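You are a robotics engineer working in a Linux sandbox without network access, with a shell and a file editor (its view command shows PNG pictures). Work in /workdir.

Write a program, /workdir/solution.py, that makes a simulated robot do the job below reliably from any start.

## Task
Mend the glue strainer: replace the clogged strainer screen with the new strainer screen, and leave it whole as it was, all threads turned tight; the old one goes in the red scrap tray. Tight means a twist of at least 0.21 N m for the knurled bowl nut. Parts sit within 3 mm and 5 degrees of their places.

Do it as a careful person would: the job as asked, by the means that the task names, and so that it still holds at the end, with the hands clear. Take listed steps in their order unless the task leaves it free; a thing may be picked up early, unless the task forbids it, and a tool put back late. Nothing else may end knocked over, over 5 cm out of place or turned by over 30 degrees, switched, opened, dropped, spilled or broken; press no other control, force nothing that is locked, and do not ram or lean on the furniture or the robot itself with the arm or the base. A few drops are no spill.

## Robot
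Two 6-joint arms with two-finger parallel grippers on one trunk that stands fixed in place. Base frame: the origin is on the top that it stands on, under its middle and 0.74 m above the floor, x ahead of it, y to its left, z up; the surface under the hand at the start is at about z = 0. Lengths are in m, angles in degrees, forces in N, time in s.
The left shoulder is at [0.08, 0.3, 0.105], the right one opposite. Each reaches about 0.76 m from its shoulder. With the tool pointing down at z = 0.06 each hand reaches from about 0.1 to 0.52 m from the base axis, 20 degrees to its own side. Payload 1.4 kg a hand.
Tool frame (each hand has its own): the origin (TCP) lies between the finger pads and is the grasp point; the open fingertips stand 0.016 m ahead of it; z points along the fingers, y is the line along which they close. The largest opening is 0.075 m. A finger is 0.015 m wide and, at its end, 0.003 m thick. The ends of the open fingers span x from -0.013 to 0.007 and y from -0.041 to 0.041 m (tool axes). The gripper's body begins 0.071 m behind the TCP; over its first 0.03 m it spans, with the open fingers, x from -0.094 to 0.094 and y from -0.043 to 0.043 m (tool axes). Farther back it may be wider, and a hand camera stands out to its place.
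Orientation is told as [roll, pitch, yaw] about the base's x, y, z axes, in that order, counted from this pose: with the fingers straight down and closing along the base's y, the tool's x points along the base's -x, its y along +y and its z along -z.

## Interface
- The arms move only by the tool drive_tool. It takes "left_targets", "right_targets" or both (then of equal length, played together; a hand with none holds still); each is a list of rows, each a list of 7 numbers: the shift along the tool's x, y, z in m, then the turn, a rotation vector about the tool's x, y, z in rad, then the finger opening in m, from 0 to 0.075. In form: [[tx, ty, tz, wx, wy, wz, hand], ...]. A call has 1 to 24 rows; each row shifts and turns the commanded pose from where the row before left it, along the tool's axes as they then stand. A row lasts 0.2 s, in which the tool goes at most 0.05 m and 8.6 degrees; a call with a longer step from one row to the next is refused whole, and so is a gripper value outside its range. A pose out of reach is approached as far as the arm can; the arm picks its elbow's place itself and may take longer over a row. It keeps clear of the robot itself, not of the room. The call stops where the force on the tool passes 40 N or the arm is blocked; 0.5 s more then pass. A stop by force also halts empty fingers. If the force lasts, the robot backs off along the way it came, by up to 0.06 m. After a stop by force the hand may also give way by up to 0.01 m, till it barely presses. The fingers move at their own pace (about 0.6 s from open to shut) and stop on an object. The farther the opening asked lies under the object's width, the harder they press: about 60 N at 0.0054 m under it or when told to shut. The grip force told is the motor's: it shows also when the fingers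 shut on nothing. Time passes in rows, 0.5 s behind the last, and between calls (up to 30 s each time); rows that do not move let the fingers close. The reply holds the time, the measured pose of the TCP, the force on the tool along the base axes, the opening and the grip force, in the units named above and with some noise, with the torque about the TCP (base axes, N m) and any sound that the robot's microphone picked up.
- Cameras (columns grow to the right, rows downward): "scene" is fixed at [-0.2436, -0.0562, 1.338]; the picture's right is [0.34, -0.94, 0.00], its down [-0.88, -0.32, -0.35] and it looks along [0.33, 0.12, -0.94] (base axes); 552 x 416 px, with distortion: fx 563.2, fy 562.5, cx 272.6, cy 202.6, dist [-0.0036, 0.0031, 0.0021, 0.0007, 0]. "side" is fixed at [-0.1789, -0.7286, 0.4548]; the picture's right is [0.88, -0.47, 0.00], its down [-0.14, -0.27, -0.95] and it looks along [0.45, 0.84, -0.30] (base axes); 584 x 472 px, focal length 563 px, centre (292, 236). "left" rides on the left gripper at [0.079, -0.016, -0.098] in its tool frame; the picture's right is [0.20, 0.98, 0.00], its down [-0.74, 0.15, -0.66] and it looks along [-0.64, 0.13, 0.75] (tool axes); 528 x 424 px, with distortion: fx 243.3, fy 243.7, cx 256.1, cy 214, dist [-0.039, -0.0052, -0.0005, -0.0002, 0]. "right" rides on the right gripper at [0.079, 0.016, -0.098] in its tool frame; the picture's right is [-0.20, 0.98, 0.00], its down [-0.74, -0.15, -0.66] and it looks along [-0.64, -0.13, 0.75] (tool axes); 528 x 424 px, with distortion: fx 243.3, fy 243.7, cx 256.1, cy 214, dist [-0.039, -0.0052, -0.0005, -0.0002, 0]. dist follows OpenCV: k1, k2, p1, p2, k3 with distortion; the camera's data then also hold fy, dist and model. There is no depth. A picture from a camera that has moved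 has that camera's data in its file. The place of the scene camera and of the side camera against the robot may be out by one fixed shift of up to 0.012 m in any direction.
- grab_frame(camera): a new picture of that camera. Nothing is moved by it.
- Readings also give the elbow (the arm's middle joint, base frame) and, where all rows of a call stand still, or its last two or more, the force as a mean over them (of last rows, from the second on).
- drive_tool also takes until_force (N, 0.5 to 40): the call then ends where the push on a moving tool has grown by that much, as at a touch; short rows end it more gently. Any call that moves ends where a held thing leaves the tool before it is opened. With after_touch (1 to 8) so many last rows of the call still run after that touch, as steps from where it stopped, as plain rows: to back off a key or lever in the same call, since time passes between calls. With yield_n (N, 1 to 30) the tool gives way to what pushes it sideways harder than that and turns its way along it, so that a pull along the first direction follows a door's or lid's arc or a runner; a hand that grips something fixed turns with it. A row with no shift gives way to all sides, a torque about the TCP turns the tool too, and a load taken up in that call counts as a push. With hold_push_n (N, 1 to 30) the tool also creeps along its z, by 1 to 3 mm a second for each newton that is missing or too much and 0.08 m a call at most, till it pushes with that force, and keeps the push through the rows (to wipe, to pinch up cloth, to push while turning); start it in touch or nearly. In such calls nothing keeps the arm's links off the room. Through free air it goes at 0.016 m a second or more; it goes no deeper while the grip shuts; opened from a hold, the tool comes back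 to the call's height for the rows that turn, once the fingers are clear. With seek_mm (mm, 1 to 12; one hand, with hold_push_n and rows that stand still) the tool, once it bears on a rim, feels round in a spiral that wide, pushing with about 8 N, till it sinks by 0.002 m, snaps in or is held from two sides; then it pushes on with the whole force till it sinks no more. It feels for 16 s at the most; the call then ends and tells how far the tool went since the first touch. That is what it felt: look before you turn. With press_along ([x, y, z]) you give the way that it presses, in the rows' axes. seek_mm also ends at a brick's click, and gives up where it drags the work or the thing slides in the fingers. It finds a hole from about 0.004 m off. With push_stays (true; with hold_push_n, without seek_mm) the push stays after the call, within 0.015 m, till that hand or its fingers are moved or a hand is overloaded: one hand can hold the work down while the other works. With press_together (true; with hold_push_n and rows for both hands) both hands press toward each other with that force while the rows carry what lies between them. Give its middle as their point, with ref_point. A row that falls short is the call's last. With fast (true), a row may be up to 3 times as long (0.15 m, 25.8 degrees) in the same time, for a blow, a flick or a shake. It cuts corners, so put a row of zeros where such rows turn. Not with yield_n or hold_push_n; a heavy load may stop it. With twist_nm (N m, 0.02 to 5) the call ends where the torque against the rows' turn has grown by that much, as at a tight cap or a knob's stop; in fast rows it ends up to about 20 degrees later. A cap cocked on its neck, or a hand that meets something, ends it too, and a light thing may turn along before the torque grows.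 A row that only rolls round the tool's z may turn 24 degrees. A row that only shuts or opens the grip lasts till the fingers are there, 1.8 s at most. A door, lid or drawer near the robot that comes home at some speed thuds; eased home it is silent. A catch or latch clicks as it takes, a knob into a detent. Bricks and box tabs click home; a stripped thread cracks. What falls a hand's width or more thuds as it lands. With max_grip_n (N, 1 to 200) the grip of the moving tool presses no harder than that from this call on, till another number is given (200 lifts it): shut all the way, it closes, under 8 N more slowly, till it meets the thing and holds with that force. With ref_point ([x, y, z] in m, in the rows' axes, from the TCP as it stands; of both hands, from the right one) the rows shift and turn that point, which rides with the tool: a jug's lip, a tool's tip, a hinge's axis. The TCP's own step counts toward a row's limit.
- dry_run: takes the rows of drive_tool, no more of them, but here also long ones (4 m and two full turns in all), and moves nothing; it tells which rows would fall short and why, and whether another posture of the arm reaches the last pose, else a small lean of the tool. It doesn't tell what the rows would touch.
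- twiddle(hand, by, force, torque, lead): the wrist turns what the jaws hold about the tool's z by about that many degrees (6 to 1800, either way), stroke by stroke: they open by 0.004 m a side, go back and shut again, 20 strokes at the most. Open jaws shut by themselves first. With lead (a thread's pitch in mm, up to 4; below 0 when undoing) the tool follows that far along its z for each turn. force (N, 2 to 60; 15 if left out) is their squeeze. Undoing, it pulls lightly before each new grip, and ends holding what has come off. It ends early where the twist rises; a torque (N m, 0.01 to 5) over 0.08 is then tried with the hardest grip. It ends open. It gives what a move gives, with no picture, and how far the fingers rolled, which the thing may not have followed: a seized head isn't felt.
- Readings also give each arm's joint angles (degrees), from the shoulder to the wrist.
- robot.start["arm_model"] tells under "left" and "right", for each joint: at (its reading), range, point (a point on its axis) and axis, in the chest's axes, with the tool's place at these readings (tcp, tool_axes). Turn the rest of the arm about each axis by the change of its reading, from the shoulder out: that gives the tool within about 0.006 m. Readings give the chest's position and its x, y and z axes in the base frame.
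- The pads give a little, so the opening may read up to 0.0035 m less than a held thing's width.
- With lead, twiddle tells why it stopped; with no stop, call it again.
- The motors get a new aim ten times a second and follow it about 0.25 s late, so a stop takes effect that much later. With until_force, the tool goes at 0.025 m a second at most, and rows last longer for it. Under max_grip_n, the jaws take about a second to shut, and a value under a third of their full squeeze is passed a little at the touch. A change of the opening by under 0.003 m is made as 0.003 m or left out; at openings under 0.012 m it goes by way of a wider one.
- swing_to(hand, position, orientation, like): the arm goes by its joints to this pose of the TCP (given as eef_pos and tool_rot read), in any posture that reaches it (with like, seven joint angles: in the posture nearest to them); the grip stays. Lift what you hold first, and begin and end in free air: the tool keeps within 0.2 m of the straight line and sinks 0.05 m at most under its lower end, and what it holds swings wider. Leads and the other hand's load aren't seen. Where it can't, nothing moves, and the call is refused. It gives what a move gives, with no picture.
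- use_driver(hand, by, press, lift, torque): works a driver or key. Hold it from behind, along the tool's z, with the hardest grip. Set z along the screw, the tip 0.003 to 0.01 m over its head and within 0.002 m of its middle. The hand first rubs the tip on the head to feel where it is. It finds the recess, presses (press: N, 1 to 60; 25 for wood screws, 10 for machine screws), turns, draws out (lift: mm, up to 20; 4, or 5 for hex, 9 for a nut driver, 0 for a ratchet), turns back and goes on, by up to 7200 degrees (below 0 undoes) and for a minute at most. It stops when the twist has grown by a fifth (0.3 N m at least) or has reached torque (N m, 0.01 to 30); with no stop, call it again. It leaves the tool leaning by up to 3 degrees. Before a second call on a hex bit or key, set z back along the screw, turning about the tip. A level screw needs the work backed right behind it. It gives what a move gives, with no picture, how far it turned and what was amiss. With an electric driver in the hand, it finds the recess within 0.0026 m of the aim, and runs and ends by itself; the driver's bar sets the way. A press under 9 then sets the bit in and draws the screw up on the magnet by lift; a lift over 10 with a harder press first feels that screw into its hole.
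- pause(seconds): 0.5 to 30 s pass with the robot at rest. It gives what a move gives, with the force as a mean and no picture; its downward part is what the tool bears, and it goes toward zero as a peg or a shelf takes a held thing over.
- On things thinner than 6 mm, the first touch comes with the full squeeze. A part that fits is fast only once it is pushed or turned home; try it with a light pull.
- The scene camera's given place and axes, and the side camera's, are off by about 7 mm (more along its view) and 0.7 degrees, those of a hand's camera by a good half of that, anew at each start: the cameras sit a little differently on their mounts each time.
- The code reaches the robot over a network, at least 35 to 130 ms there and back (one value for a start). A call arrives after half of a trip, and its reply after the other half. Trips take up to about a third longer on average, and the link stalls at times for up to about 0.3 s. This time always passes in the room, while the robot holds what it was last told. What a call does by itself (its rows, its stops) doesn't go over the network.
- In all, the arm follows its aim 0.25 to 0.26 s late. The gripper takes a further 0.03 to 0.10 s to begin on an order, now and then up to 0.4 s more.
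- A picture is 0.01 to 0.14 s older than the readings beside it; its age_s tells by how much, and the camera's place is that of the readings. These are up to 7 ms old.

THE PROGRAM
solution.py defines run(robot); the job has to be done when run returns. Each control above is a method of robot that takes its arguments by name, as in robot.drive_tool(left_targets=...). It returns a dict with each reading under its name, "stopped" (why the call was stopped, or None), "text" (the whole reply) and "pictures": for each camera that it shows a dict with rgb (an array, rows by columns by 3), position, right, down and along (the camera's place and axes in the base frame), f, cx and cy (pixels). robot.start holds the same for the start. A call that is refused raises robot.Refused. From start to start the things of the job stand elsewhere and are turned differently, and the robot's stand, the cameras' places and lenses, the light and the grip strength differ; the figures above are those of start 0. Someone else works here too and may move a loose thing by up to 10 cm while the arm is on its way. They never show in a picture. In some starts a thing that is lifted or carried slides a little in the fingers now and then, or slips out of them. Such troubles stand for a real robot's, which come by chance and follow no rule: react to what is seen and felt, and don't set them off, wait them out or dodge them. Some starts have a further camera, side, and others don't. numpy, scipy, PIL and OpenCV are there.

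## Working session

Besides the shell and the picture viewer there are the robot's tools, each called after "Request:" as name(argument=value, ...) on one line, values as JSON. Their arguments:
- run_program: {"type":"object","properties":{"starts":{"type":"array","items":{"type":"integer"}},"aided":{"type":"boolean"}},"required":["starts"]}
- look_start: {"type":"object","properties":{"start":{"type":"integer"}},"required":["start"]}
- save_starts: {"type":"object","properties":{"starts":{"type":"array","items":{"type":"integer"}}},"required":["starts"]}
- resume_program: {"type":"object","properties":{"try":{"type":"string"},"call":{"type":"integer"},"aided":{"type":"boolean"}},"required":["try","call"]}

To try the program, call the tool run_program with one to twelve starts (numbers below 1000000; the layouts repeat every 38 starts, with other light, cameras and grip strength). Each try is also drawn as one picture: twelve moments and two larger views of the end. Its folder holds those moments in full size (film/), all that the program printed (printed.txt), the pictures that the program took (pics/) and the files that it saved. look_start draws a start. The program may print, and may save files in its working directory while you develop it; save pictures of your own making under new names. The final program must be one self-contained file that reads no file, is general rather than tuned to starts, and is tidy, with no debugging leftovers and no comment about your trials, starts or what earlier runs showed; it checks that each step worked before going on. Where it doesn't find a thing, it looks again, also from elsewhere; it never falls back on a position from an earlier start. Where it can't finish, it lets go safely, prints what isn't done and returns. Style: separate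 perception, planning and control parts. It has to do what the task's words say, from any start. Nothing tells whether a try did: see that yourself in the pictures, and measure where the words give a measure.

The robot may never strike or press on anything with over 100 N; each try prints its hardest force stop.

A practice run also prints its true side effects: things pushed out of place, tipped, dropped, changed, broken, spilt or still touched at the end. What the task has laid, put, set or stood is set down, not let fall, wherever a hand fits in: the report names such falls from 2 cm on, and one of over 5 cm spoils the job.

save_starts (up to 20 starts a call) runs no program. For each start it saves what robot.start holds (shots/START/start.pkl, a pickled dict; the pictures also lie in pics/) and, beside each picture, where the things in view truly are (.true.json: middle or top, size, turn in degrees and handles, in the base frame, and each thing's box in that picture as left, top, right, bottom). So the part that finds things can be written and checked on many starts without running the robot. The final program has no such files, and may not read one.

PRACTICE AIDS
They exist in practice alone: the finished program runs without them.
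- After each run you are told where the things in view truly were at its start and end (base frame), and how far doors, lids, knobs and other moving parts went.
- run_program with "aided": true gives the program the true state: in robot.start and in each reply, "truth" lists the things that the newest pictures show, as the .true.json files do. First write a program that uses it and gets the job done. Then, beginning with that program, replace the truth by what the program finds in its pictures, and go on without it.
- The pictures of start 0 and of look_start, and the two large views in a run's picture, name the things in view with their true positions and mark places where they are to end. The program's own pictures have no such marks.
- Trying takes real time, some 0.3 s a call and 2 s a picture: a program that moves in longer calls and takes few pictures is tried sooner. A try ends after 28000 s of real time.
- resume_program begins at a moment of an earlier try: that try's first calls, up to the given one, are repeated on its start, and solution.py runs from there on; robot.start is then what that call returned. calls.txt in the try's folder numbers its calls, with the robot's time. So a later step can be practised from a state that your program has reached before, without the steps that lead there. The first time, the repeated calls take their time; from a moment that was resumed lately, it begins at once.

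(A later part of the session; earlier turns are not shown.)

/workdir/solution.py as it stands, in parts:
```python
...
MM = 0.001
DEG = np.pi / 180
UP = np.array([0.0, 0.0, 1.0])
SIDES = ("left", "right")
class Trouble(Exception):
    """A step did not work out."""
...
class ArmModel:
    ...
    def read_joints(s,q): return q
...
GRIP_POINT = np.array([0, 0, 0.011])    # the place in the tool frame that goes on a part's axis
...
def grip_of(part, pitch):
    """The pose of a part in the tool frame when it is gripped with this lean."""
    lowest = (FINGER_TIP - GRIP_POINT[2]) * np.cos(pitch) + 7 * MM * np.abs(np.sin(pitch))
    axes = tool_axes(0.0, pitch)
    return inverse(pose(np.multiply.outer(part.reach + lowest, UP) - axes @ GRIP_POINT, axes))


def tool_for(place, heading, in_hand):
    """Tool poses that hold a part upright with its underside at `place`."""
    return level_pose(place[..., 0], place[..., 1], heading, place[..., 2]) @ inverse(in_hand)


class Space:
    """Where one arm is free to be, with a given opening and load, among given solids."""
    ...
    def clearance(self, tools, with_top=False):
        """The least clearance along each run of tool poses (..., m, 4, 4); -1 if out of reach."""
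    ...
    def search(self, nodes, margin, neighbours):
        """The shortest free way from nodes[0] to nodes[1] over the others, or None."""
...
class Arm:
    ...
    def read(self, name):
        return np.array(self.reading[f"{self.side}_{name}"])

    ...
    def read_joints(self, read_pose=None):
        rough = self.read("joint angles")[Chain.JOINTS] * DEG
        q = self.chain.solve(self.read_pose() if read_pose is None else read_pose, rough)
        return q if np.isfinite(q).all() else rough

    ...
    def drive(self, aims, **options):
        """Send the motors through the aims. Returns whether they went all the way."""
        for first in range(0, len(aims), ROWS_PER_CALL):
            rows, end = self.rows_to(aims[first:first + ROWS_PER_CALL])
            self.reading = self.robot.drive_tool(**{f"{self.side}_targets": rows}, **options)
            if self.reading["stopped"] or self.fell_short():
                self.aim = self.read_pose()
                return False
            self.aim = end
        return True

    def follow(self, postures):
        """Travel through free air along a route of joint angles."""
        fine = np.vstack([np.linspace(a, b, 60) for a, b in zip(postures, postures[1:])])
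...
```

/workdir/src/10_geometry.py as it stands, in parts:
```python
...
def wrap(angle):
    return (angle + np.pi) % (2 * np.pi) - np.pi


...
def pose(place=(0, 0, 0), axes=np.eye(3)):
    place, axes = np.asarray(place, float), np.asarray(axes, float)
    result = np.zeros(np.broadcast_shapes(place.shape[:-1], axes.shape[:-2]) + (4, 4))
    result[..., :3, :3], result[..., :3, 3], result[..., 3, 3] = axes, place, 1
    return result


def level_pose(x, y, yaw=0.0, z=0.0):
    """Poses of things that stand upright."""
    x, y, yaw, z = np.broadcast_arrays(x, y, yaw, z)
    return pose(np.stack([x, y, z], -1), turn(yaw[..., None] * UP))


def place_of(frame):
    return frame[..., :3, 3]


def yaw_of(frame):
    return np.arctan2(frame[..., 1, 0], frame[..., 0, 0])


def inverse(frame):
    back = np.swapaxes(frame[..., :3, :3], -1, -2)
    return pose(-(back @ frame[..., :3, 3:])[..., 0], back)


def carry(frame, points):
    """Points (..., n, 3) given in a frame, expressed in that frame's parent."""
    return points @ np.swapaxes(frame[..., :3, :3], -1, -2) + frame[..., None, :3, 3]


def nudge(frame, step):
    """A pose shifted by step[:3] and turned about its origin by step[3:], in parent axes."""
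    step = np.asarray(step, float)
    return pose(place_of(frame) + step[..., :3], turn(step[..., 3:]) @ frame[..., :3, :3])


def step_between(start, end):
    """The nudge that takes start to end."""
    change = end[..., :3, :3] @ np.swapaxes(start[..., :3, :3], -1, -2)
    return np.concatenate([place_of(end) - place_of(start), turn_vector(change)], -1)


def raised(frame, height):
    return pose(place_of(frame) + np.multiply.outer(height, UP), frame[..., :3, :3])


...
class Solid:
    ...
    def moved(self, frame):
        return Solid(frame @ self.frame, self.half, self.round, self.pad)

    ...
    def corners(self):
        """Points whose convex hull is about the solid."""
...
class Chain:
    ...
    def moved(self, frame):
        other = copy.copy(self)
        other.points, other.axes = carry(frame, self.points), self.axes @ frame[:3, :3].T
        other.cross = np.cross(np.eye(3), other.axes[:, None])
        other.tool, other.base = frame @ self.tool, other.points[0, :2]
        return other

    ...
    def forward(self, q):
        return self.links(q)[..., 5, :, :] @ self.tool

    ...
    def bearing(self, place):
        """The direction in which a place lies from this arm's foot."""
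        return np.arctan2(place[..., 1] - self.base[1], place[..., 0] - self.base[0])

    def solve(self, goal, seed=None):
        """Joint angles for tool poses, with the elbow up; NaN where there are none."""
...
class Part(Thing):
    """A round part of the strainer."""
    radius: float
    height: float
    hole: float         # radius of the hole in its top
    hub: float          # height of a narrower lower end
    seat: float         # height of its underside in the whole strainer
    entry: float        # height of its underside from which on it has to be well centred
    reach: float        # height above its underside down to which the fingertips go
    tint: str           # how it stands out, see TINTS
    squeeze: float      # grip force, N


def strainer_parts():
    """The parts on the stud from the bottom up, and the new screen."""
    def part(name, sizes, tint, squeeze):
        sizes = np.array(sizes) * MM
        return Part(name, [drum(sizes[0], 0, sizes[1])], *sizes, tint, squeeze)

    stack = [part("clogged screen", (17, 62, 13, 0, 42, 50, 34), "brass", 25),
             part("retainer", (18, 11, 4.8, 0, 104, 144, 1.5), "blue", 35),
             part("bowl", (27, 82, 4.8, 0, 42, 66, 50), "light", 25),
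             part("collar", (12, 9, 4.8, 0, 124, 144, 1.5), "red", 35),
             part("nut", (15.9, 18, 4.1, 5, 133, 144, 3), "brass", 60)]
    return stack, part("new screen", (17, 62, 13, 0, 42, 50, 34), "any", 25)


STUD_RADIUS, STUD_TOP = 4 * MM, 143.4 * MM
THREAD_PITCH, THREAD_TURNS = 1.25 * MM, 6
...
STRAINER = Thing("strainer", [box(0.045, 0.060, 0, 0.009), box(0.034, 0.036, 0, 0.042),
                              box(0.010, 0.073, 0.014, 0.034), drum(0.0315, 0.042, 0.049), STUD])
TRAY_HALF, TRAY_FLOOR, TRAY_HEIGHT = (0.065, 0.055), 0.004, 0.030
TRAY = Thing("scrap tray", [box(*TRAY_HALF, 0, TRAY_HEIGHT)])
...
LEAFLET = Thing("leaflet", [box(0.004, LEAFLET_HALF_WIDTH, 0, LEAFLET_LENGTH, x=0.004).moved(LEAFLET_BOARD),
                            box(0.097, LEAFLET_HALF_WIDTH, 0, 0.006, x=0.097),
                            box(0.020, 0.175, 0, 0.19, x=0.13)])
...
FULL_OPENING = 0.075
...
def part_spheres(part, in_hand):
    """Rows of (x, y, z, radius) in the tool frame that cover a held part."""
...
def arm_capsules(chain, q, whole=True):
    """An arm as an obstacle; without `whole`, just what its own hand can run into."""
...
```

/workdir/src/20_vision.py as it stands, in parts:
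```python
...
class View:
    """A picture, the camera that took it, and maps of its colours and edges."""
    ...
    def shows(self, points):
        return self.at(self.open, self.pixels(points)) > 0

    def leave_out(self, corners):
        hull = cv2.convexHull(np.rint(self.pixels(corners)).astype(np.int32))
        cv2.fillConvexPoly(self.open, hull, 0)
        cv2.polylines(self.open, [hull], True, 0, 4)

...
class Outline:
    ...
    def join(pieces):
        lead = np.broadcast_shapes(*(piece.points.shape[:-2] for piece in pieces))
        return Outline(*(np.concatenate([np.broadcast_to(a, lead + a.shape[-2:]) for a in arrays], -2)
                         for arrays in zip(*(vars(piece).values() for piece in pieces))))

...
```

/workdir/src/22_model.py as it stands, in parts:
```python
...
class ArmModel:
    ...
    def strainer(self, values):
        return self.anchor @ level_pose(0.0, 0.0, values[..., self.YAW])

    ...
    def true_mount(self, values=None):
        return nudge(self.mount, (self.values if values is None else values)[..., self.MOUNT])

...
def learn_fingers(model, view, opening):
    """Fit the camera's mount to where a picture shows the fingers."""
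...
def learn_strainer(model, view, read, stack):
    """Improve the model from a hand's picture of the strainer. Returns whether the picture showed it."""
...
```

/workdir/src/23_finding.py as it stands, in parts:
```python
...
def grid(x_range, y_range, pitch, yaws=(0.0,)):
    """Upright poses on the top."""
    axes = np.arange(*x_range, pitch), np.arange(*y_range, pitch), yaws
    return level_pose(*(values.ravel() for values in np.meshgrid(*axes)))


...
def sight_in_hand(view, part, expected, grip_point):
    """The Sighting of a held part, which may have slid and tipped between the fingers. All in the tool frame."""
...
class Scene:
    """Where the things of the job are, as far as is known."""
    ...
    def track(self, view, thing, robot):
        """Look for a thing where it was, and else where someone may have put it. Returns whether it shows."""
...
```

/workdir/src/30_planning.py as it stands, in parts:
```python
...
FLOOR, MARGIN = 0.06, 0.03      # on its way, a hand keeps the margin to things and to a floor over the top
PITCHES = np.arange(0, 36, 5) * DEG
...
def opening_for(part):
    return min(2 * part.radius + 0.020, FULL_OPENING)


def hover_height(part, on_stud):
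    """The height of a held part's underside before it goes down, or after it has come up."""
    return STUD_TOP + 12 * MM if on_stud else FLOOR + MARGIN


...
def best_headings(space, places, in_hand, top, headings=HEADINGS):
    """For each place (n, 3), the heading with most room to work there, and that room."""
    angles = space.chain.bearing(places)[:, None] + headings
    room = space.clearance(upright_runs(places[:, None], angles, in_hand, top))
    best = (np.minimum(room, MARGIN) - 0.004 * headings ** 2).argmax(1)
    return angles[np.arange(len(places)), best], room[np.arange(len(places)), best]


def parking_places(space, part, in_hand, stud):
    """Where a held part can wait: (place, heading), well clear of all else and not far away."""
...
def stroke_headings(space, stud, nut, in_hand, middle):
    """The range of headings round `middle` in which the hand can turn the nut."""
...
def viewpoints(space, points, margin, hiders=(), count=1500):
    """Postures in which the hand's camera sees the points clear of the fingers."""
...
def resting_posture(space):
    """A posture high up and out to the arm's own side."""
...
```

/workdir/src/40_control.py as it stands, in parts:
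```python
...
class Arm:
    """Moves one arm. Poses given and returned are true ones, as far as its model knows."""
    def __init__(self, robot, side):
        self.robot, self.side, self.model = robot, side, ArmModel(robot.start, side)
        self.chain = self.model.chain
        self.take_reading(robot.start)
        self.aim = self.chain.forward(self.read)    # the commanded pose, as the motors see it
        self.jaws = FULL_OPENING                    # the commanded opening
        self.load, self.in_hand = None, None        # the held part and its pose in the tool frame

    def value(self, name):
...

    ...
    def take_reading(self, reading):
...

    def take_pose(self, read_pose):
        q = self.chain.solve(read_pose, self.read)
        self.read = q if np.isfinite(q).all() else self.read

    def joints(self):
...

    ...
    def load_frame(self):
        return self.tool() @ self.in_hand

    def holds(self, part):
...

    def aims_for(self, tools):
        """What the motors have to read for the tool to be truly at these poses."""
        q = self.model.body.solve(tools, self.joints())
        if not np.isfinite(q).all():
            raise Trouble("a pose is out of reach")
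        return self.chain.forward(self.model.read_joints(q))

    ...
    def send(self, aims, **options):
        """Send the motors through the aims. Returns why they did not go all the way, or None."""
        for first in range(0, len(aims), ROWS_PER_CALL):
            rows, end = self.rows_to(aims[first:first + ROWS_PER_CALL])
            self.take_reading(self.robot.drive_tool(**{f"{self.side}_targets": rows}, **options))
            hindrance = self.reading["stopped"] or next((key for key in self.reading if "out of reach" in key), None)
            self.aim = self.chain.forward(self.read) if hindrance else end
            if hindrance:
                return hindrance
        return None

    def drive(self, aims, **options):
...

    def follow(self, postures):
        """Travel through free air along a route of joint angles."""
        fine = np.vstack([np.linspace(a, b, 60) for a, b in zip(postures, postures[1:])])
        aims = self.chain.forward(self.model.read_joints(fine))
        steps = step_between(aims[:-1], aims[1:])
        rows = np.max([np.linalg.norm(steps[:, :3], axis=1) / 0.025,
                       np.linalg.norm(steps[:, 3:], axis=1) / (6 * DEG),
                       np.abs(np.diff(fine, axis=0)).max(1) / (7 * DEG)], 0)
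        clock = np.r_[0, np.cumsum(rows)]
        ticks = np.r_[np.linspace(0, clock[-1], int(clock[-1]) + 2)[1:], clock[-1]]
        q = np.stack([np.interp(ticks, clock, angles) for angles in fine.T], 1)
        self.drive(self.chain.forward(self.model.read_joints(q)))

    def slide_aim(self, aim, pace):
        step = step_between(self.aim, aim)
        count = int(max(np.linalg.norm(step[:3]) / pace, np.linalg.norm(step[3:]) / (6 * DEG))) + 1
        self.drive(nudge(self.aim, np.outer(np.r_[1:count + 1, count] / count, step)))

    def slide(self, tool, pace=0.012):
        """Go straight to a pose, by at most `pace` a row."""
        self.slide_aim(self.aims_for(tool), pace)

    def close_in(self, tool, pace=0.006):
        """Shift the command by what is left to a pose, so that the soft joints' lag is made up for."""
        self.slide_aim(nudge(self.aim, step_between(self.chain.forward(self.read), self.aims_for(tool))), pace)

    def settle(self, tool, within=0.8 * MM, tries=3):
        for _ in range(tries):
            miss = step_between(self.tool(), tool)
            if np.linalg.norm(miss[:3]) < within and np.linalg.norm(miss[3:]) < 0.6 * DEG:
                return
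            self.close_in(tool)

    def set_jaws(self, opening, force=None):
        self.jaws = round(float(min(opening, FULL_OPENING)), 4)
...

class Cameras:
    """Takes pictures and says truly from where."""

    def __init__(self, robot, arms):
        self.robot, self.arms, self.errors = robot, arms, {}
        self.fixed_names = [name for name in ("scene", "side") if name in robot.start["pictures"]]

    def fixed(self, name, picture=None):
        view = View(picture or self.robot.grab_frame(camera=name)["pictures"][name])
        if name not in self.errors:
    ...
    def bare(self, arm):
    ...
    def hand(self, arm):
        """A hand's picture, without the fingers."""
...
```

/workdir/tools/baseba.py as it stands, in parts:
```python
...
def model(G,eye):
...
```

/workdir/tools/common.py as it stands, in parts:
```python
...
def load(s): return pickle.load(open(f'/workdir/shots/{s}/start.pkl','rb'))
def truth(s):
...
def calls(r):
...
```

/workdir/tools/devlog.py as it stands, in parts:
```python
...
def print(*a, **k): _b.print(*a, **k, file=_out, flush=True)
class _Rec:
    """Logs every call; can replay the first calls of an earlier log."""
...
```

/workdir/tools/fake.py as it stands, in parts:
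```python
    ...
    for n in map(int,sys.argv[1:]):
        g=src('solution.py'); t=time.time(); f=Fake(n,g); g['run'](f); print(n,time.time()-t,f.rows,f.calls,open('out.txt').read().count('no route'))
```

```bash
cd /workdir && python - <<'E'
p='src/40_control.py'; s=open(p).read()
s=s.replace('''        self.jaws = FULL_OPENING                    # the commanded opening
''','''        self.lead = np.zeros(6)                     # the nudge by which the command has to lead here
        self.jaws = FULL_OPENING                    # the commanded opening
''')
s=s.replace('''        self.drive(self.chain.forward(self.model.read_joints(q)))
''','''        self.lead = np.zeros(6)
        self.drive(self.chain.forward(self.model.read_joints(q)))
''')
a=s.index("    def slide_aim"); b=s.index("    def settle")
s=s[:a]+'''    def slide(self, tool, pace=0.012):
        """Go straight to a pose, by at most `pace` a row."""
        step = step_between(self.aim, nudge(self.aims_for(tool), self.lead))
        count = int(max(np.linalg.norm(step[:3]) / pace, np.linalg.norm(step[3:]) / (6 * DEG))) + 1
        self.drive(nudge(self.aim, np.outer(np.r_[1:count + 1, count] / count, step)))

    def close_in(self, tool, pace=0.006):
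        """Slide to a pose, making up for how far the soft joints now lag."""
        self.lead = step_between(self.chain.forward(self.read), self.aim)
        self.slide(tool, pace)

    def sweep(self, tools, **options):
        """Go through poses, one a row. Returns why the arm stopped early, or None."""
        return self.send(nudge(self.aims_for(tools), self.lead), **options)

'''+s[b:]
s=s.replace('''            self.aim = self.chain.forward(self.read) if hindrance else end
            if hindrance:
                return hindrance
''','''            self.aim = end
            if hindrance:
                self.aim, self.lead = self.chain.forward(self.read), np.zeros(6)
                return hindrance
''')
s=s.replace('''    def take_pose(self''','''    def wake(self, reading):
        """Take over an arm that was left to itself, and has sunk a little."""
        self.take_reading(reading)
        self.aim = self.chain.forward(self.read)

    def take_pose(self''')
open(p,'w').write(s)
E
cat > src/50_task.py <<'E'
# ======================================================================================
# Task
# ======================================================================================

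ASIDE, SCRAP, STUD_SEAT = "aside", "into the tray", "onto the stud"
ATTEMPTS = 5
PRESS = 5 * MM          # how far the command goes beyond a seat; the soft joints make a few newtons of it
TIGHT = 0.35            # N m


class Job:
    def __init__(self, robot):
        self.robot, self.scene = robot, Scene()
        self.arms = [Arm(robot, side) for side in SIDES]
        self.cameras = Cameras(robot, self.arms)
        self.at_work = None         # the arm that is not resting
        self.way_back = None        # the pose straight above its hand while that is down among things
        self.calibrated = []
        self.nut = self.scene.stack[-1]
        self.nut_is_loose = False

    # ---- getting about

    def stud(self):
        return place_of(self.scene.frames[STRAINER])

    def other(self, arm):
        return self.arms[1 - self.arms.index(arm)]

    def robot_solids(self, viewer=None):
        return [solid for arm in self.arms for solid in arm_capsules(arm.model.body, arm.joints(), arm is not viewer)]

    def space(self, arm, opening, without=(), load=False):
        """Where the arm is free to be, the other one staying where it is or will be sent."""
        other = self.other(arm)
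        leaving = other is self.at_work
        solids = self.scene.solids(without) + arm_capsules(other.model.body, other.joints(), not leaving)[3 * leaving:]
        spheres = part_spheres(arm.load, arm.in_hand) if load else np.empty((0, 4))
        return Space(arm.model, solids, opening, spheres)

    def free_space(self, arm):
        return self.space(arm, arm.opening(), load=arm.load is not None)

    def travel(self, arm, goal):
        """Go round everything to a posture or a tool pose."""
        space = self.free_space(arm)
        goal = space.solve(goal) if goal.ndim == 2 else goal
        if not np.isfinite(goal).all():
            raise Trouble("a pose is out of reach")
        for margin in (MARGIN, MARGIN / 2):
            route = space.route(arm.joints(), goal, margin)
            if route is not None:
                LOG('travel', arm=arm, route=route)
                return arm.follow(route)
        raise Trouble("there is no free way")

    def rest(self, arm):
        self.travel(arm, resting_posture(self.free_space(arm)))

    def employ(self, arm):
        """Make this the arm at work, with the other one resting."""
        other = self.other(arm)
        if self.at_work is not arm:
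            self.at_work = other
            self.rest(other)
            self.at_work = arm
            arm.wake(other.reading)
        else:
            other.wake(arm.reading)
            if place_of(other.tool())[2] < 0.15:
                self.rest(other)
                arm.wake(other.reading)
        if arm not in self.calibrated:
            self.calibrate(arm)

    def back_out(self, arm):
        if self.way_back is not None:
            arm.slide(self.way_back)
            self.way_back = None

    # ---- looking

    def survey(self):
        """Find the things in the first pictures."""
        scene, robot, pictures = self.scene, self.robot_solids(), self.robot.start["pictures"]
        views = [self.cameras.fixed(name, pictures[name]) for name in self.cameras.fixed_names]
        for thing in (LEAFLET, STRAINER, TRAY, scene.new_screen):
            for view in views + [View(pictures[side]) for side in SIDES if thing is LEAFLET]:
                if scene.search(view, thing, robot):
                    scene.track(view, thing, robot)
                    break
        if STRAINER not in scene.frames:
            self.find(STRAINER)
        self.arms.sort(key=lambda arm: np.linalg.norm(self.stud()[:2] - arm.chain.base))
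        for arm in self.arms:
            arm.model.anchor = scene.frames[STRAINER]
        self.employ(self.arms[0])
        for thing in (TRAY, scene.new_screen):
            if thing not in scene.frames:
                self.find(thing)

    def calibrate(self, arm):
        """Learn how the arm truly stands, from its camera's view of its fingers and of the strainer."""
        points = self.stud() + np.outer([0.0, 0.15], UP)
        self.travel(arm, self.viewpoint(arm, points, 0.05, []))
        for opening in (FULL_OPENING, 0.045, 0.025, FULL_OPENING):
            arm.set_jaws(opening)
            learn_fingers(arm.model, self.cameras.bare(arm), arm.opening())
        tried, good = [], 0
        while good < 6:
            if len(tried) == 12:
                raise Trouble(f"the {arm.side} hand's camera does not make out the strainer")
            if tried:
                self.travel(arm, self.viewpoint(arm, points, 0.03 if good > 1 else 0.05, tried))
            tried.append(arm.joints())
            good += learn_strainer(arm.model, self.cameras.hand(arm), arm.read, self.scene.stack)
        self.calibrated.append(arm)

    def viewpoint(self, arm, points, margin, tried, hiders=()):
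        """A posture from which the hand sees the points: a near one, or one unlike those tried."""
        postures = viewpoints(self.free_space(arm), points, margin, hiders)
        if not len(postures):
            raise Trouble("there is no place to look from")
        effort = np.linalg.norm(postures - arm.joints(), axis=1)
        novelty = np.linalg.norm(postures[:, None] - tried, axis=2).min(1) if tried else 0
        return postures[(novelty - 0.2 * effort).argmax()]

    def loose_things(self):
        return [thing for thing in self.scene.frames if thing is not STRAINER]

    def watch(self):
        """See from the scene camera whether someone has moved something."""
        view, robot = self.cameras.fixed("scene"), self.robot_solids()
        for thing in self.loose_things():
            was = self.scene.frames[thing]
            self.scene.track(view, thing, robot)
            if np.linalg.norm(place_of(self.scene.frames[thing]) - place_of(was)) < 10 * MM:
                self.scene.frames[thing] = was

    def look(self, arm, at_stud=False):
        """Take a picture with the hand; learn from it how the load sits and where the stud is."""
        view = self.cameras.hand(arm)
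        if arm.load is not None:
            self.check_load(arm, view)
        if at_stud:
            learn_strainer(arm.model, view, arm.read, self.scene.stack)
        LOG('look', arm=arm, view=view, job=self)
        return view

    def check_load(self, arm, view):
        if not arm.holds(arm.load):
            raise Trouble(f"the {arm.load.name} has slipped out of the fingers")
        camera, view.frame = view.frame, arm.model.true_mount()
        sighting = sight_in_hand(view, arm.load, arm.in_hand, GRIP_POINT)
        if sighting.matched > 0.5:
            arm.in_hand = sighting.frame
        view.leave_out(arm.load.body[0].moved(arm.in_hand).corners())
        view.frame = camera

    def look_down(self, arm):
        """Bring up to date where the things round the hand are. Returns those that the picture shows."""
        view, robot, below = self.look(arm), self.robot_solids(arm), place_of(arm.tool()) * [1, 1, 0]
        near = [thing for thing in self.loose_things() if thing is not LEAFLET
                and np.linalg.norm(place_of(self.scene.frames[thing]) - below) < 0.2]
        return [thing for thing in near if self.scene.track(view, thing, robot)]

    def find(self, thing):
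        """Look for a thing everywhere, with the fixed cameras and then with the hands."""
        was = place_of(self.scene.frames.pop(thing)) if thing in self.scene.frames else np.array([0.2, 0, 0])
        unseen = place_of(grid((0.0, 0.4), (-0.4, 0.41), 0.05))
        for arm in sorted(self.arms, key=lambda arm: arm is not self.at_work):
            spots = unseen[np.linalg.norm(unseen[:, :2] - arm.chain.base, axis=1) < 0.45]
            while len(spots):
                spot = spots[np.linalg.norm(spots - was, axis=1).argmin()]
                spots = spots[np.linalg.norm(spots - spot, axis=1) > 0.1]
                self.employ(arm)
                try:
                    self.travel(arm, self.viewpoint(arm, spot[None], MARGIN, [], self.scene.solids()))
                except Trouble:
                    continue
                if (self.scene.search(self.look(arm), thing, self.robot_solids(arm))
                        or self.scene.search(self.cameras.fixed("scene"), thing, self.robot_solids())):
                    return
        raise Trouble(f"the {thing.name} is nowhere to be seen")

    # ---- taking hold

    def work_space(self, arm, part, where):
        """Where the hand is free to be while it takes a part from a place or puts it there."""
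        without = [part] + {ASIDE: [], SCRAP: [TRAY], STUD_SEAT: self.scene.stack}[where]
        return self.space(arm, opening_for(part), without)

    def heading_at(self, arm, part, in_hand, where, place):
        """The best heading for working at a place, and the room that it leaves."""
        top = hover_height(part, where is STUD_SEAT)
        headings, room = best_headings(self.work_space(arm, part, where), place[None], in_hand, top)
        return headings[0], room[0]

    def goal_place(self, part, where):
        if where is STUD_SEAT:
            return self.stud() + part.seat * UP
        return place_of(self.scene.frames[TRAY]) + TRAY_FLOOR * UP

    def choose_grip(self, part, goal):
        """The arm, the part's pose in its hand and the heading with most room to take it and to put it."""
        source, place = STUD_SEAT if part in self.scene.stack else ASIDE, place_of(self.scene.frame(part))
        options = []
        for arm in self.arms:
            for pitch in PITCHES:
                in_hand = grip_of(part, pitch)
                heading, room = self.heading_at(arm, part, in_hand, source, place)
                if goal is not ASIDE and room > 0:
                    room = min(room, self.heading_at(arm, part, in_hand, goal, self.goal_place(part, goal))[1])
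                merit = min(room, 0.02) - 0.02 * abs(pitch - part.pitch) - 0.008 * (arm is not self.arms[0])
                options.append((merit, room, arm, in_hand, heading))
        _, room, *grip = max(options, key=lambda option: option[0])
        LOG('grip', part=part.name, side=grip[0].side, room=room, pitch=np.arccos(-grip[1][2, 2]) / DEG, heading=wrap(grip[2] - grip[0].chain.bearing(place)) / DEG)
        if room < 3 * MM:
            raise Trouble(f"there is no room to take the {part.name}")
        return grip

    def take(self, part, goal):
        """Take a part off the stud or up from the top. Returns the arm that holds it."""
        self.watch()
        if part not in self.scene.stack and part not in self.scene.frames:
            self.find(part)
        arm, in_hand, heading = self.choose_grip(part, goal)
        self.employ(arm)
        arm.set_jaws(opening_for(part))
        if part in self.scene.stack:
            self.take_off(arm, part, in_hand, heading)
        else:
            self.pick_up(arm, part, in_hand, heading)
        return arm

    def come_over(self, arm, tool):
        self.travel(arm, tool)
        self.way_back = tool

    def shut_on(self, arm, part, frame):
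        """Shut the fingers on a part that stands at this pose."""
        arm.set_jaws(0, part.squeeze)
        if not arm.holds(part):
            raise Trouble(f"the fingers missed the {part.name}")
        tool = arm.tool()
        in_hand = inverse(tool) @ level_pose(*frame[:2, 3], yaw_of(tool) + np.pi, frame[2, 3])
        axis = carry(in_hand, np.outer([part.reach], UP))[0]
        arm.load, arm.in_hand = part, nudge(in_hand, [0, -axis[1], 0, 0, 0, 0])

    def take_off(self, arm, part, in_hand, heading):
        seat = self.goal_place(part, STUD_SEAT)
        hover = tool_for(self.stud() + hover_height(part, True) * UP, heading, in_hand)
        self.come_over(arm, raised(hover, 0.012 * (part.height < 0.03)))
        self.look(arm, at_stud=True)
        if part is self.nut and not self.nut_is_loose:
            self.unscrew(arm, in_hand, heading)
        else:
            arm.slide(tool_for(seat + 8 * MM * UP, heading, in_hand))
            self.look(arm, at_stud=True)
            arm.close_in(tool_for(seat, heading, in_hand))
            arm.settle(tool_for(seat, heading, in_hand), 1.2 * MM)
            self.shut_on(arm, part, pose(seat))
        self.scene.stack.remove(part)
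        self.way_back = hover
        arm.slide(hover, 0.008)
        self.way_back = None
        self.look(arm)

    def pick_up(self, arm, part, in_hand, heading):
        def grasp(height=0.0):
            return tool_for(place_of(self.scene.frames[part]) + height * UP, heading, in_hand)

        def check_place(within):
            was = place_of(self.scene.frames[part])
            if part not in self.look_down(arm):
                del self.scene.frames[part]
                raise Trouble(f"the {part.name} is not where it was")
            if np.linalg.norm(place_of(self.scene.frames[part]) - was) > within:
                raise Trouble(f"the {part.name} has been moved")

        above = max(FLOOR + MARGIN, part.height + 0.025) - part.reach
        self.come_over(arm, grasp(above))
        check_place(20 * MM)
        if self.work_space(arm, part, ASIDE).clearance(np.array([grasp(above), grasp()])) < 2 * MM:
            raise Trouble(f"there is no room to take the {part.name}")
        arm.close_in(grasp(part.height + 0.012 - part.reach), 0.012)
        check_place(8 * MM)
        arm.close_in(grasp(3 * MM))
        arm.close_in(grasp())
        self.shut_on(arm, part, self.scene.frames[part])
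        self.way_back = grasp(hover_height(part, False))
        del self.scene.frames[part]
        self.back_out(arm)
        self.look(arm)

    # ---- letting go

    def let_go(self, arm):
        arm.set_jaws(opening_for(arm.load))
        arm.load = None

    def set_down(self, arm, place, heading, where):
        part = arm.load

        def holding(height):
            return tool_for(place + height * UP, heading, arm.in_hand)

        self.come_over(arm, holding(hover_height(part, False) - place[2]))
        seen = self.look_down(arm)
        if where is SCRAP:
            if TRAY not in seen:
                self.way_back = None
                self.find(TRAY)
            if TRAY not in seen or np.linalg.norm(self.goal_place(part, SCRAP) - place) > 0.02:
                raise Trouble("the tray is not where it was")
            place = self.goal_place(part, SCRAP)
        elif self.space(arm, opening_for(part), load=True).clearance(np.array([holding(0.0)])) < 5 * MM:
            raise Trouble("the place is not free")
        arm.close_in(holding(10 * MM), 0.012)
        arm.close_in(holding(-PRESS), 0.004)
        frame = arm.load_frame()
        LOG('down', arm=arm)
        self.let_go(arm)
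        self.way_back = raised(arm.tool(), max(FLOOR + MARGIN, part.height + 0.025) - part.reach)
        if where is ASIDE:
            self.scene.frames[part] = level_pose(*frame[:2, 3])
        self.back_out(arm)
        if where is ASIDE and part not in self.look_down(arm):
            del self.scene.frames[part]
            raise Trouble(f"the {part.name} does not stand where it was put")

    def put_aside(self, arm):
        found = parking_places(self.space(arm, opening_for(arm.load), load=True), arm.load, arm.in_hand, self.stud())
        if found is None:
            raise Trouble(f"there is no place for the {arm.load.name}")
        self.set_down(arm, *found, ASIDE)

    def put_in_tray(self, arm):
        place = self.goal_place(arm.load, SCRAP)
        heading, room = self.heading_at(arm, arm.load, arm.in_hand, SCRAP, place)
        if room < 3 * MM:
            self.put_aside(arm)
            raise Trouble("the tray is out of reach with this grip")
        self.set_down(arm, place, heading, SCRAP)

    def over_stud(self, arm, heading, height, aside=(0, 0)):
        """The tool pose that holds the load on the stud's axis with its underside at a height."""
        return tool_for(self.stud() + [*aside, height], heading, arm.in_hand)

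    def load_height(self, arm):
        return place_of(arm.load_frame())[2]

    def thread_on(self, arm, heading, rest):
        """Bring the load over the stud and down to the height `rest`, or at least past its entry."""
        part = arm.load
        self.come_over(arm, self.over_stud(arm, heading, hover_height(part, True)))
        self.look(arm, at_stud=True)
        arm.settle(self.over_stud(arm, heading, hover_height(part, True)), 1.5 * MM)
        for _ in range(3):
            if part.entry < STUD_TOP:
                arm.slide(self.over_stud(arm, heading, part.entry + 12 * MM), 0.008)
                self.look(arm, at_stud=True)
            for height in (8, 5.5, 3):
                arm.close_in(self.over_stud(arm, heading, part.entry + height * MM))
                if height == 8:
                    self.look(arm, at_stud=True)
            LOG('entry', arm=arm, job=self)
            arm.close_in(self.over_stud(arm, heading, max(part.entry - 9 * MM, rest - PRESS)), 0.003)
            LOG('entered', arm=arm, job=self)
            if self.load_height(arm) < max(part.entry - 5 * MM, rest + 2 * MM):
                return
            arm.slide(self.over_stud(arm, heading, part.entry + 12 * MM))
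        raise Trouble(f"the {part.name} does not go onto the stud")

    def put_on_stud(self, arm):
        part = arm.load
        heading, room = self.heading_at(arm, part, arm.in_hand, STUD_SEAT, self.goal_place(part, STUD_SEAT))
        if room < 3 * MM:
            self.put_aside(arm)
            raise Trouble("the stud is out of reach with this grip")
        if part is self.nut:
            self.thread_on(arm, heading, part.seat + THREAD_PITCH * THREAD_TURNS)
            self.screw_tight(arm, heading)
        else:
            self.thread_on(arm, heading, part.seat)
            arm.slide(self.over_stud(arm, heading, part.seat - PRESS), 0.005)
            LOG('seated', arm=arm, job=self)
            self.let_go(arm)
        self.scene.stack.append(part)
        self.back_out(arm)
        self.look(arm, at_stud=True)

    # ---- the nut

    def stroke(self, arm, in_hand, start, end, height, rise, **options):
        """Turn the hand round the stud from one heading to another."""
        u = np.linspace(0, 1, int(abs(end - start) / (7.8 * DEG)) + 2)[1:]
        return arm.sweep(tool_for(self.stud() + np.outer(height + rise * u, UP), start + (end - start) * u, in_hand),
                         **options)

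    def regrip(self, arm, in_hand, start, end, height):
        """Open, turn the hand back and shut it on the nut again."""
        arm.set_jaws(opening_for(self.nut))
        arm.load = None
        hindrance = self.stroke(arm, in_hand, start, end, height, 0)
        if hindrance:
            raise Trouble(f"the hand was held up: {hindrance}")
        arm.settle(tool_for(self.stud() + height * UP, end, in_hand), 1.5 * MM, 2)
        self.shut_on(arm, self.nut, pose(self.stud() + height * UP))

    def lifts(self, arm, in_hand, heading, height):
        """Whether the nut follows a light pull."""
        before = self.load_height(arm)
        arm.slide(tool_for(self.stud() + (height + 9 * MM) * UP, heading, in_hand), 0.004)
        LOG('pull', rise=self.load_height(arm) - before, arm=arm)
        if self.load_height(arm) - before > 4 * MM:
            return True
        arm.slide(tool_for(self.stud() + height * UP, heading, in_hand))
        return False

    def unscrew(self, arm, in_hand, middle):
        nut, turns = self.nut, 0.0
        first, last = stroke_headings(self.work_space(arm, nut, STUD_SEAT), self.stud(), nut, in_hand, middle)
        LOG('strokes', first=(first - middle) / DEG, last=(last - middle) / DEG)

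        def height():
            return nut.seat + THREAD_PITCH * min(turns, THREAD_TURNS)

        arm.slide(tool_for(self.stud() + height() * UP, middle, in_hand))
        self.look(arm, at_stud=True)
        heading = middle
        while turns < 2 * THREAD_TURNS:
            self.regrip(arm, in_hand, heading, first, height())
            heading = first
            for end in [middle, last] if turns > THREAD_TURNS - 0.5 else [last]:
                below, turns = height(), turns + (end - heading) / (2 * np.pi)
                hindrance = self.stroke(arm, in_hand, heading, end, below, height() - below)
                LOG('undo', turns=turns, arm=arm, stop=hindrance)
                if hindrance:
                    raise Trouble(f"the nut does not turn: {hindrance}")
                heading = end
                if end == middle and self.lifts(arm, in_hand, middle, height()):
                    return
        raise Trouble("the nut does not come off")

    def screw_tight(self, arm, middle):
        nut, turns = self.nut, 0.0
        in_hand = arm.in_hand
        first, last = stroke_headings(self.work_space(arm, nut, STUD_SEAT), self.stud(), nut, in_hand, middle)
        heading = middle

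        def height():
            return nut.seat + THREAD_PITCH * max(THREAD_TURNS - turns, 0)

        self.stroke(arm, in_hand, middle, last, height() - 4 * MM, 0)
        heading = last
        while turns < 2 * THREAD_TURNS:
            above, turns = height(), turns + (last - first) / (2 * np.pi)
            hindrance = self.stroke(arm, in_hand, last, first, above - 3 * MM, height() - above, twist_nm=TIGHT)
            LOG('screw', turns=turns, arm=arm, stop=hindrance)
            if hindrance:
                self.let_go(arm)
                return
            self.regrip(arm, in_hand, first, last, height())
        raise Trouble("the nut does not come tight")

    # ---- the steps

    def recover(self):
        arm = self.at_work
        if arm.load is not None and not arm.holds(arm.load):
            arm.load = None
        if arm.load is None:
            arm.set_jaws(max(arm.opening() + 0.02, 0.05))
        self.back_out(arm)

    def move(self, part, goal):
        put = {ASIDE: self.put_aside, SCRAP: self.put_in_tray, STUD_SEAT: self.put_on_stud}[goal]
        for attempts_left in reversed(range(ATTEMPTS)):
            try:
                return put(self.at_work if self.at_work.load is part else self.take(part, goal))
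            except Trouble as trouble:
                LOG('TROUBLE', what=str(trouble))
                self.recover()
                if not attempts_left:
                    raise

    def run(self):
        screen, retainer, bowl, collar, nut = self.scene.stack
        steps = [(part, ASIDE) for part in (nut, collar, bowl, retainer)] + [(screen, SCRAP)]
        steps += [(part, STUD_SEAT) for part in (self.scene.new_screen, retainer, bowl, collar, nut)]
        try:
            self.survey()
            while steps:
                LOG('STEP', part=steps[0][0].name, goal=steps[0][1])
                self.move(*steps[0])
                steps.pop(0)
            self.rest(self.at_work)
            print("Done: the strainer has its new screen and is tight; the old screen is in the tray.")
        except Trouble as trouble:
            print(f"Stopped: {trouble}. Not done:", "; ".join(f"{part.name} {goal}" for part, goal in steps))


def run(robot):
    Job(robot).run()
E
python - <<'E'
p='/workdir/src/10_geometry.py'; s=open(p).read()
s=s.replace('''    squeeze: float      # grip force, N
''','''    squeeze: float      # grip force, N
    pitch: float        # the hand's lean that suits it best
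''').replace("def part(name, sizes, tint, squeeze):","def part(name, sizes, tint, squeeze, pitch):").replace("*sizes, tint, squeeze)","*sizes, tint, squeeze, pitch * DEG)")
s=s.replace('"brass", 25)','"brass", 25, 20)').replace('"blue", 35)','"blue", 35, 10)').replace('"light", 25)','"light", 25, 25)').replace('"red", 35)','"red", 35, 10)').replace('"brass", 60)','"brass", 60, 10)').replace('"any", 25)','"any", 25, 20)')
open(p,'w').write(s)
E
cat > tools/devhook.py <<'E'


import time as _time
np.set_printoptions(precision=1, suppress=True, linewidth=220)
_R = [None]; _HOOK = [None]; _T0 = _time.process_time()
_NAMES = {'nut': 'knurled bowl nut', 'collar': 'red sealing collar', 'bowl': 'clear strainer bowl', 'retainer': 'blue screen retainer',
          'clogged screen': 'clogged strainer screen', 'new screen': 'new strainer screen', 'scrap tray': 'red scrap tray'}
def _true(name):
    t = _R[0].truth.get(_NAMES.get(name))
    return (np.array(t['centre']) * 1e3, t['yaw'], t['tilt']) if t else None
def LOG(tag, **k):
    if _HOOK[0]: _HOOK[0](tag, k)
    r = _R[0]; out = []
    if tag == 'sight':
        b = k['best']
        if b.frame is None: return
        out = [k['thing'], 'n', k['n'], 'at', place_of(b.frame) * 1e3, 'col %.2f sight %.2f match %.2f merit %.2f' % (b.colour, b.in_sight, b.matched, b.merit())]
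    elif tag == 'strainer':
        f = k['fit']; tip = lambda F: carry(F, np.array([[0, 0, .14]]))[0]
        out = ['sight %.2f match %.2f' % (f.in_sight, f.matched), 'tip', (tip(f.frame) - tip(k['expected'])) * 1e3]
    elif tag == 'travel': out = [k['arm'].side, len(k['route']), k['route'][-1] / DEG]
    else:
        for n, v in k.items():
            if n == 'arm':
                out += ['tool', place_of(v.tool()) * 1e3, 'lag', step_between(v.aim, v.chain.forward(v.read))[[0, 1, 2, 5]] / [MM, MM, MM, DEG], 'F', v.value('force'), 'M', np.round(v.value('torque'), 2).tolist(), 'op', v.opening()]
                if v.load is not None:
                    F = v.load_frame(); out += ['| load', carry(F, np.array([[0, 0, v.load.height / 2]]))[0] * 1e3, 'tilt', F[:2, 2] / DEG, 'true', _true(v.load.name)]
            elif n not in ('view', 'job'): out += [n, np.round(v, 4) if isinstance(v, float) else v]
    print('%3d %5.1f %3.0f %s' % (r.n, r.t, _time.process_time() - _T0, tag), *out)
_run = run
def run(robot):
    _R[0] = _Rec(robot, globals().get('REPLAY'))
    try: _run(_R[0])
    except Exception:
        import traceback; print(traceback.format_exc()); _b.print('CRASH', traceback.format_exc()[-300:])
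    _b.print(open('out.txt').read().splitlines()[-1][:200], '| troubles', open('out.txt').read().count('TROUBLE'))
E
cat > build.py <<'E'
import sys,glob,re
mode=sys.argv[1]
s='\n\n\n'.join(open(f).read().strip('\n') for f in sorted(glob.glob('/workdir/src/*.py')))+'\n'
if mode=='final':
    s=re.sub(r'^ *LOG\(.*\n','',s,flags=re.M).replace('except Trouble as trouble:\n                self.recover','except Trouble:\n                self.recover')
else:
    s+=open('/workdir/tools/devlog.py').read()+open('/workdir/tools/devhook.py').read()
    for a in sys.argv[2:]:
        if ':' in a: r,n=a.split(':'); s+=f"REPLAY=({glob.glob('/workdir/runs/'+r+'*')[0]+'/calls.pkl'!r},{n})\n"
        else: s+=open(a).read()
open('/workdir/solution.py','w').write(s); compile(s,'solution.py','exec'); print(len(s.splitlines()),'lines')
E
python build.py dev
```

```text
1947 lines
```

Request:
run_program(starts=[4], aided=true)

```text
start 4: the program ran to its end; ended at 349 s after 203 calls; force stops 0; side effects: none; picture: runs/012_start4/film.png
truly, at the start (base frame, m): new strainer screen middle [0.111, -0.007, 0.031], turned -109.0 degrees; blue screen retainer middle [0.17, 0.15, 0.11], turned -90.0 degrees; clear strainer bowl middle [0.17, 0.15, 0.083], turned -90.0 degrees; red sealing collar middle [0.17, 0.15, 0.128], turned -90.0 degrees; knurled bowl nut middle [0.17, 0.15, 0.142], turned -90.0 degrees; clogged strainer screen middle [0.17, 0.15, 0.073], turned -90.0 degrees; red scrap tray inside top [0.2, -0.16, 0.004], turned -90.0 degrees; leaflet middle [0.448, 0.229, 0.133], turned -92.0 degrees; red scrap tray middle [0.2, -0.16, 0.015], turned -90.0 degrees
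truly, at the end (base frame, m): new strainer screen middle [0.111, -0.007, 0.031], turned -109.0 degrees; blue screen retainer middle [0.17, 0.15, 0.11], turned -90.0 degrees; clear strainer bowl middle [0.262, 0.377, 0.041], turned 0.0 degrees; red sealing collar middle [0.287, 0.271, 0.005], turned -70.0 degrees; knurled bowl nut middle [0.238, 0.003, 0.009], turned 61.0 degrees; clogged strainer screen middle [0.17, 0.15, 0.073], turned -90.0 degrees; red scrap tray inside top [0.2, -0.16, 0.004], turned -90.0 degrees; leaflet middle [0.448, 0.229, 0.133], turned -92.0 degrees; red scrap tray middle [0.2, -0.16, 0.015], turned -90.0 degrees
Stopped: the bowl is not where it was. Not done: bowl aside; retainer aside; clogged screen into the tray; new screen onto the stud; retainer onto the stud; bowl onto the stud; collar onto the stud; n | troubles 5
```

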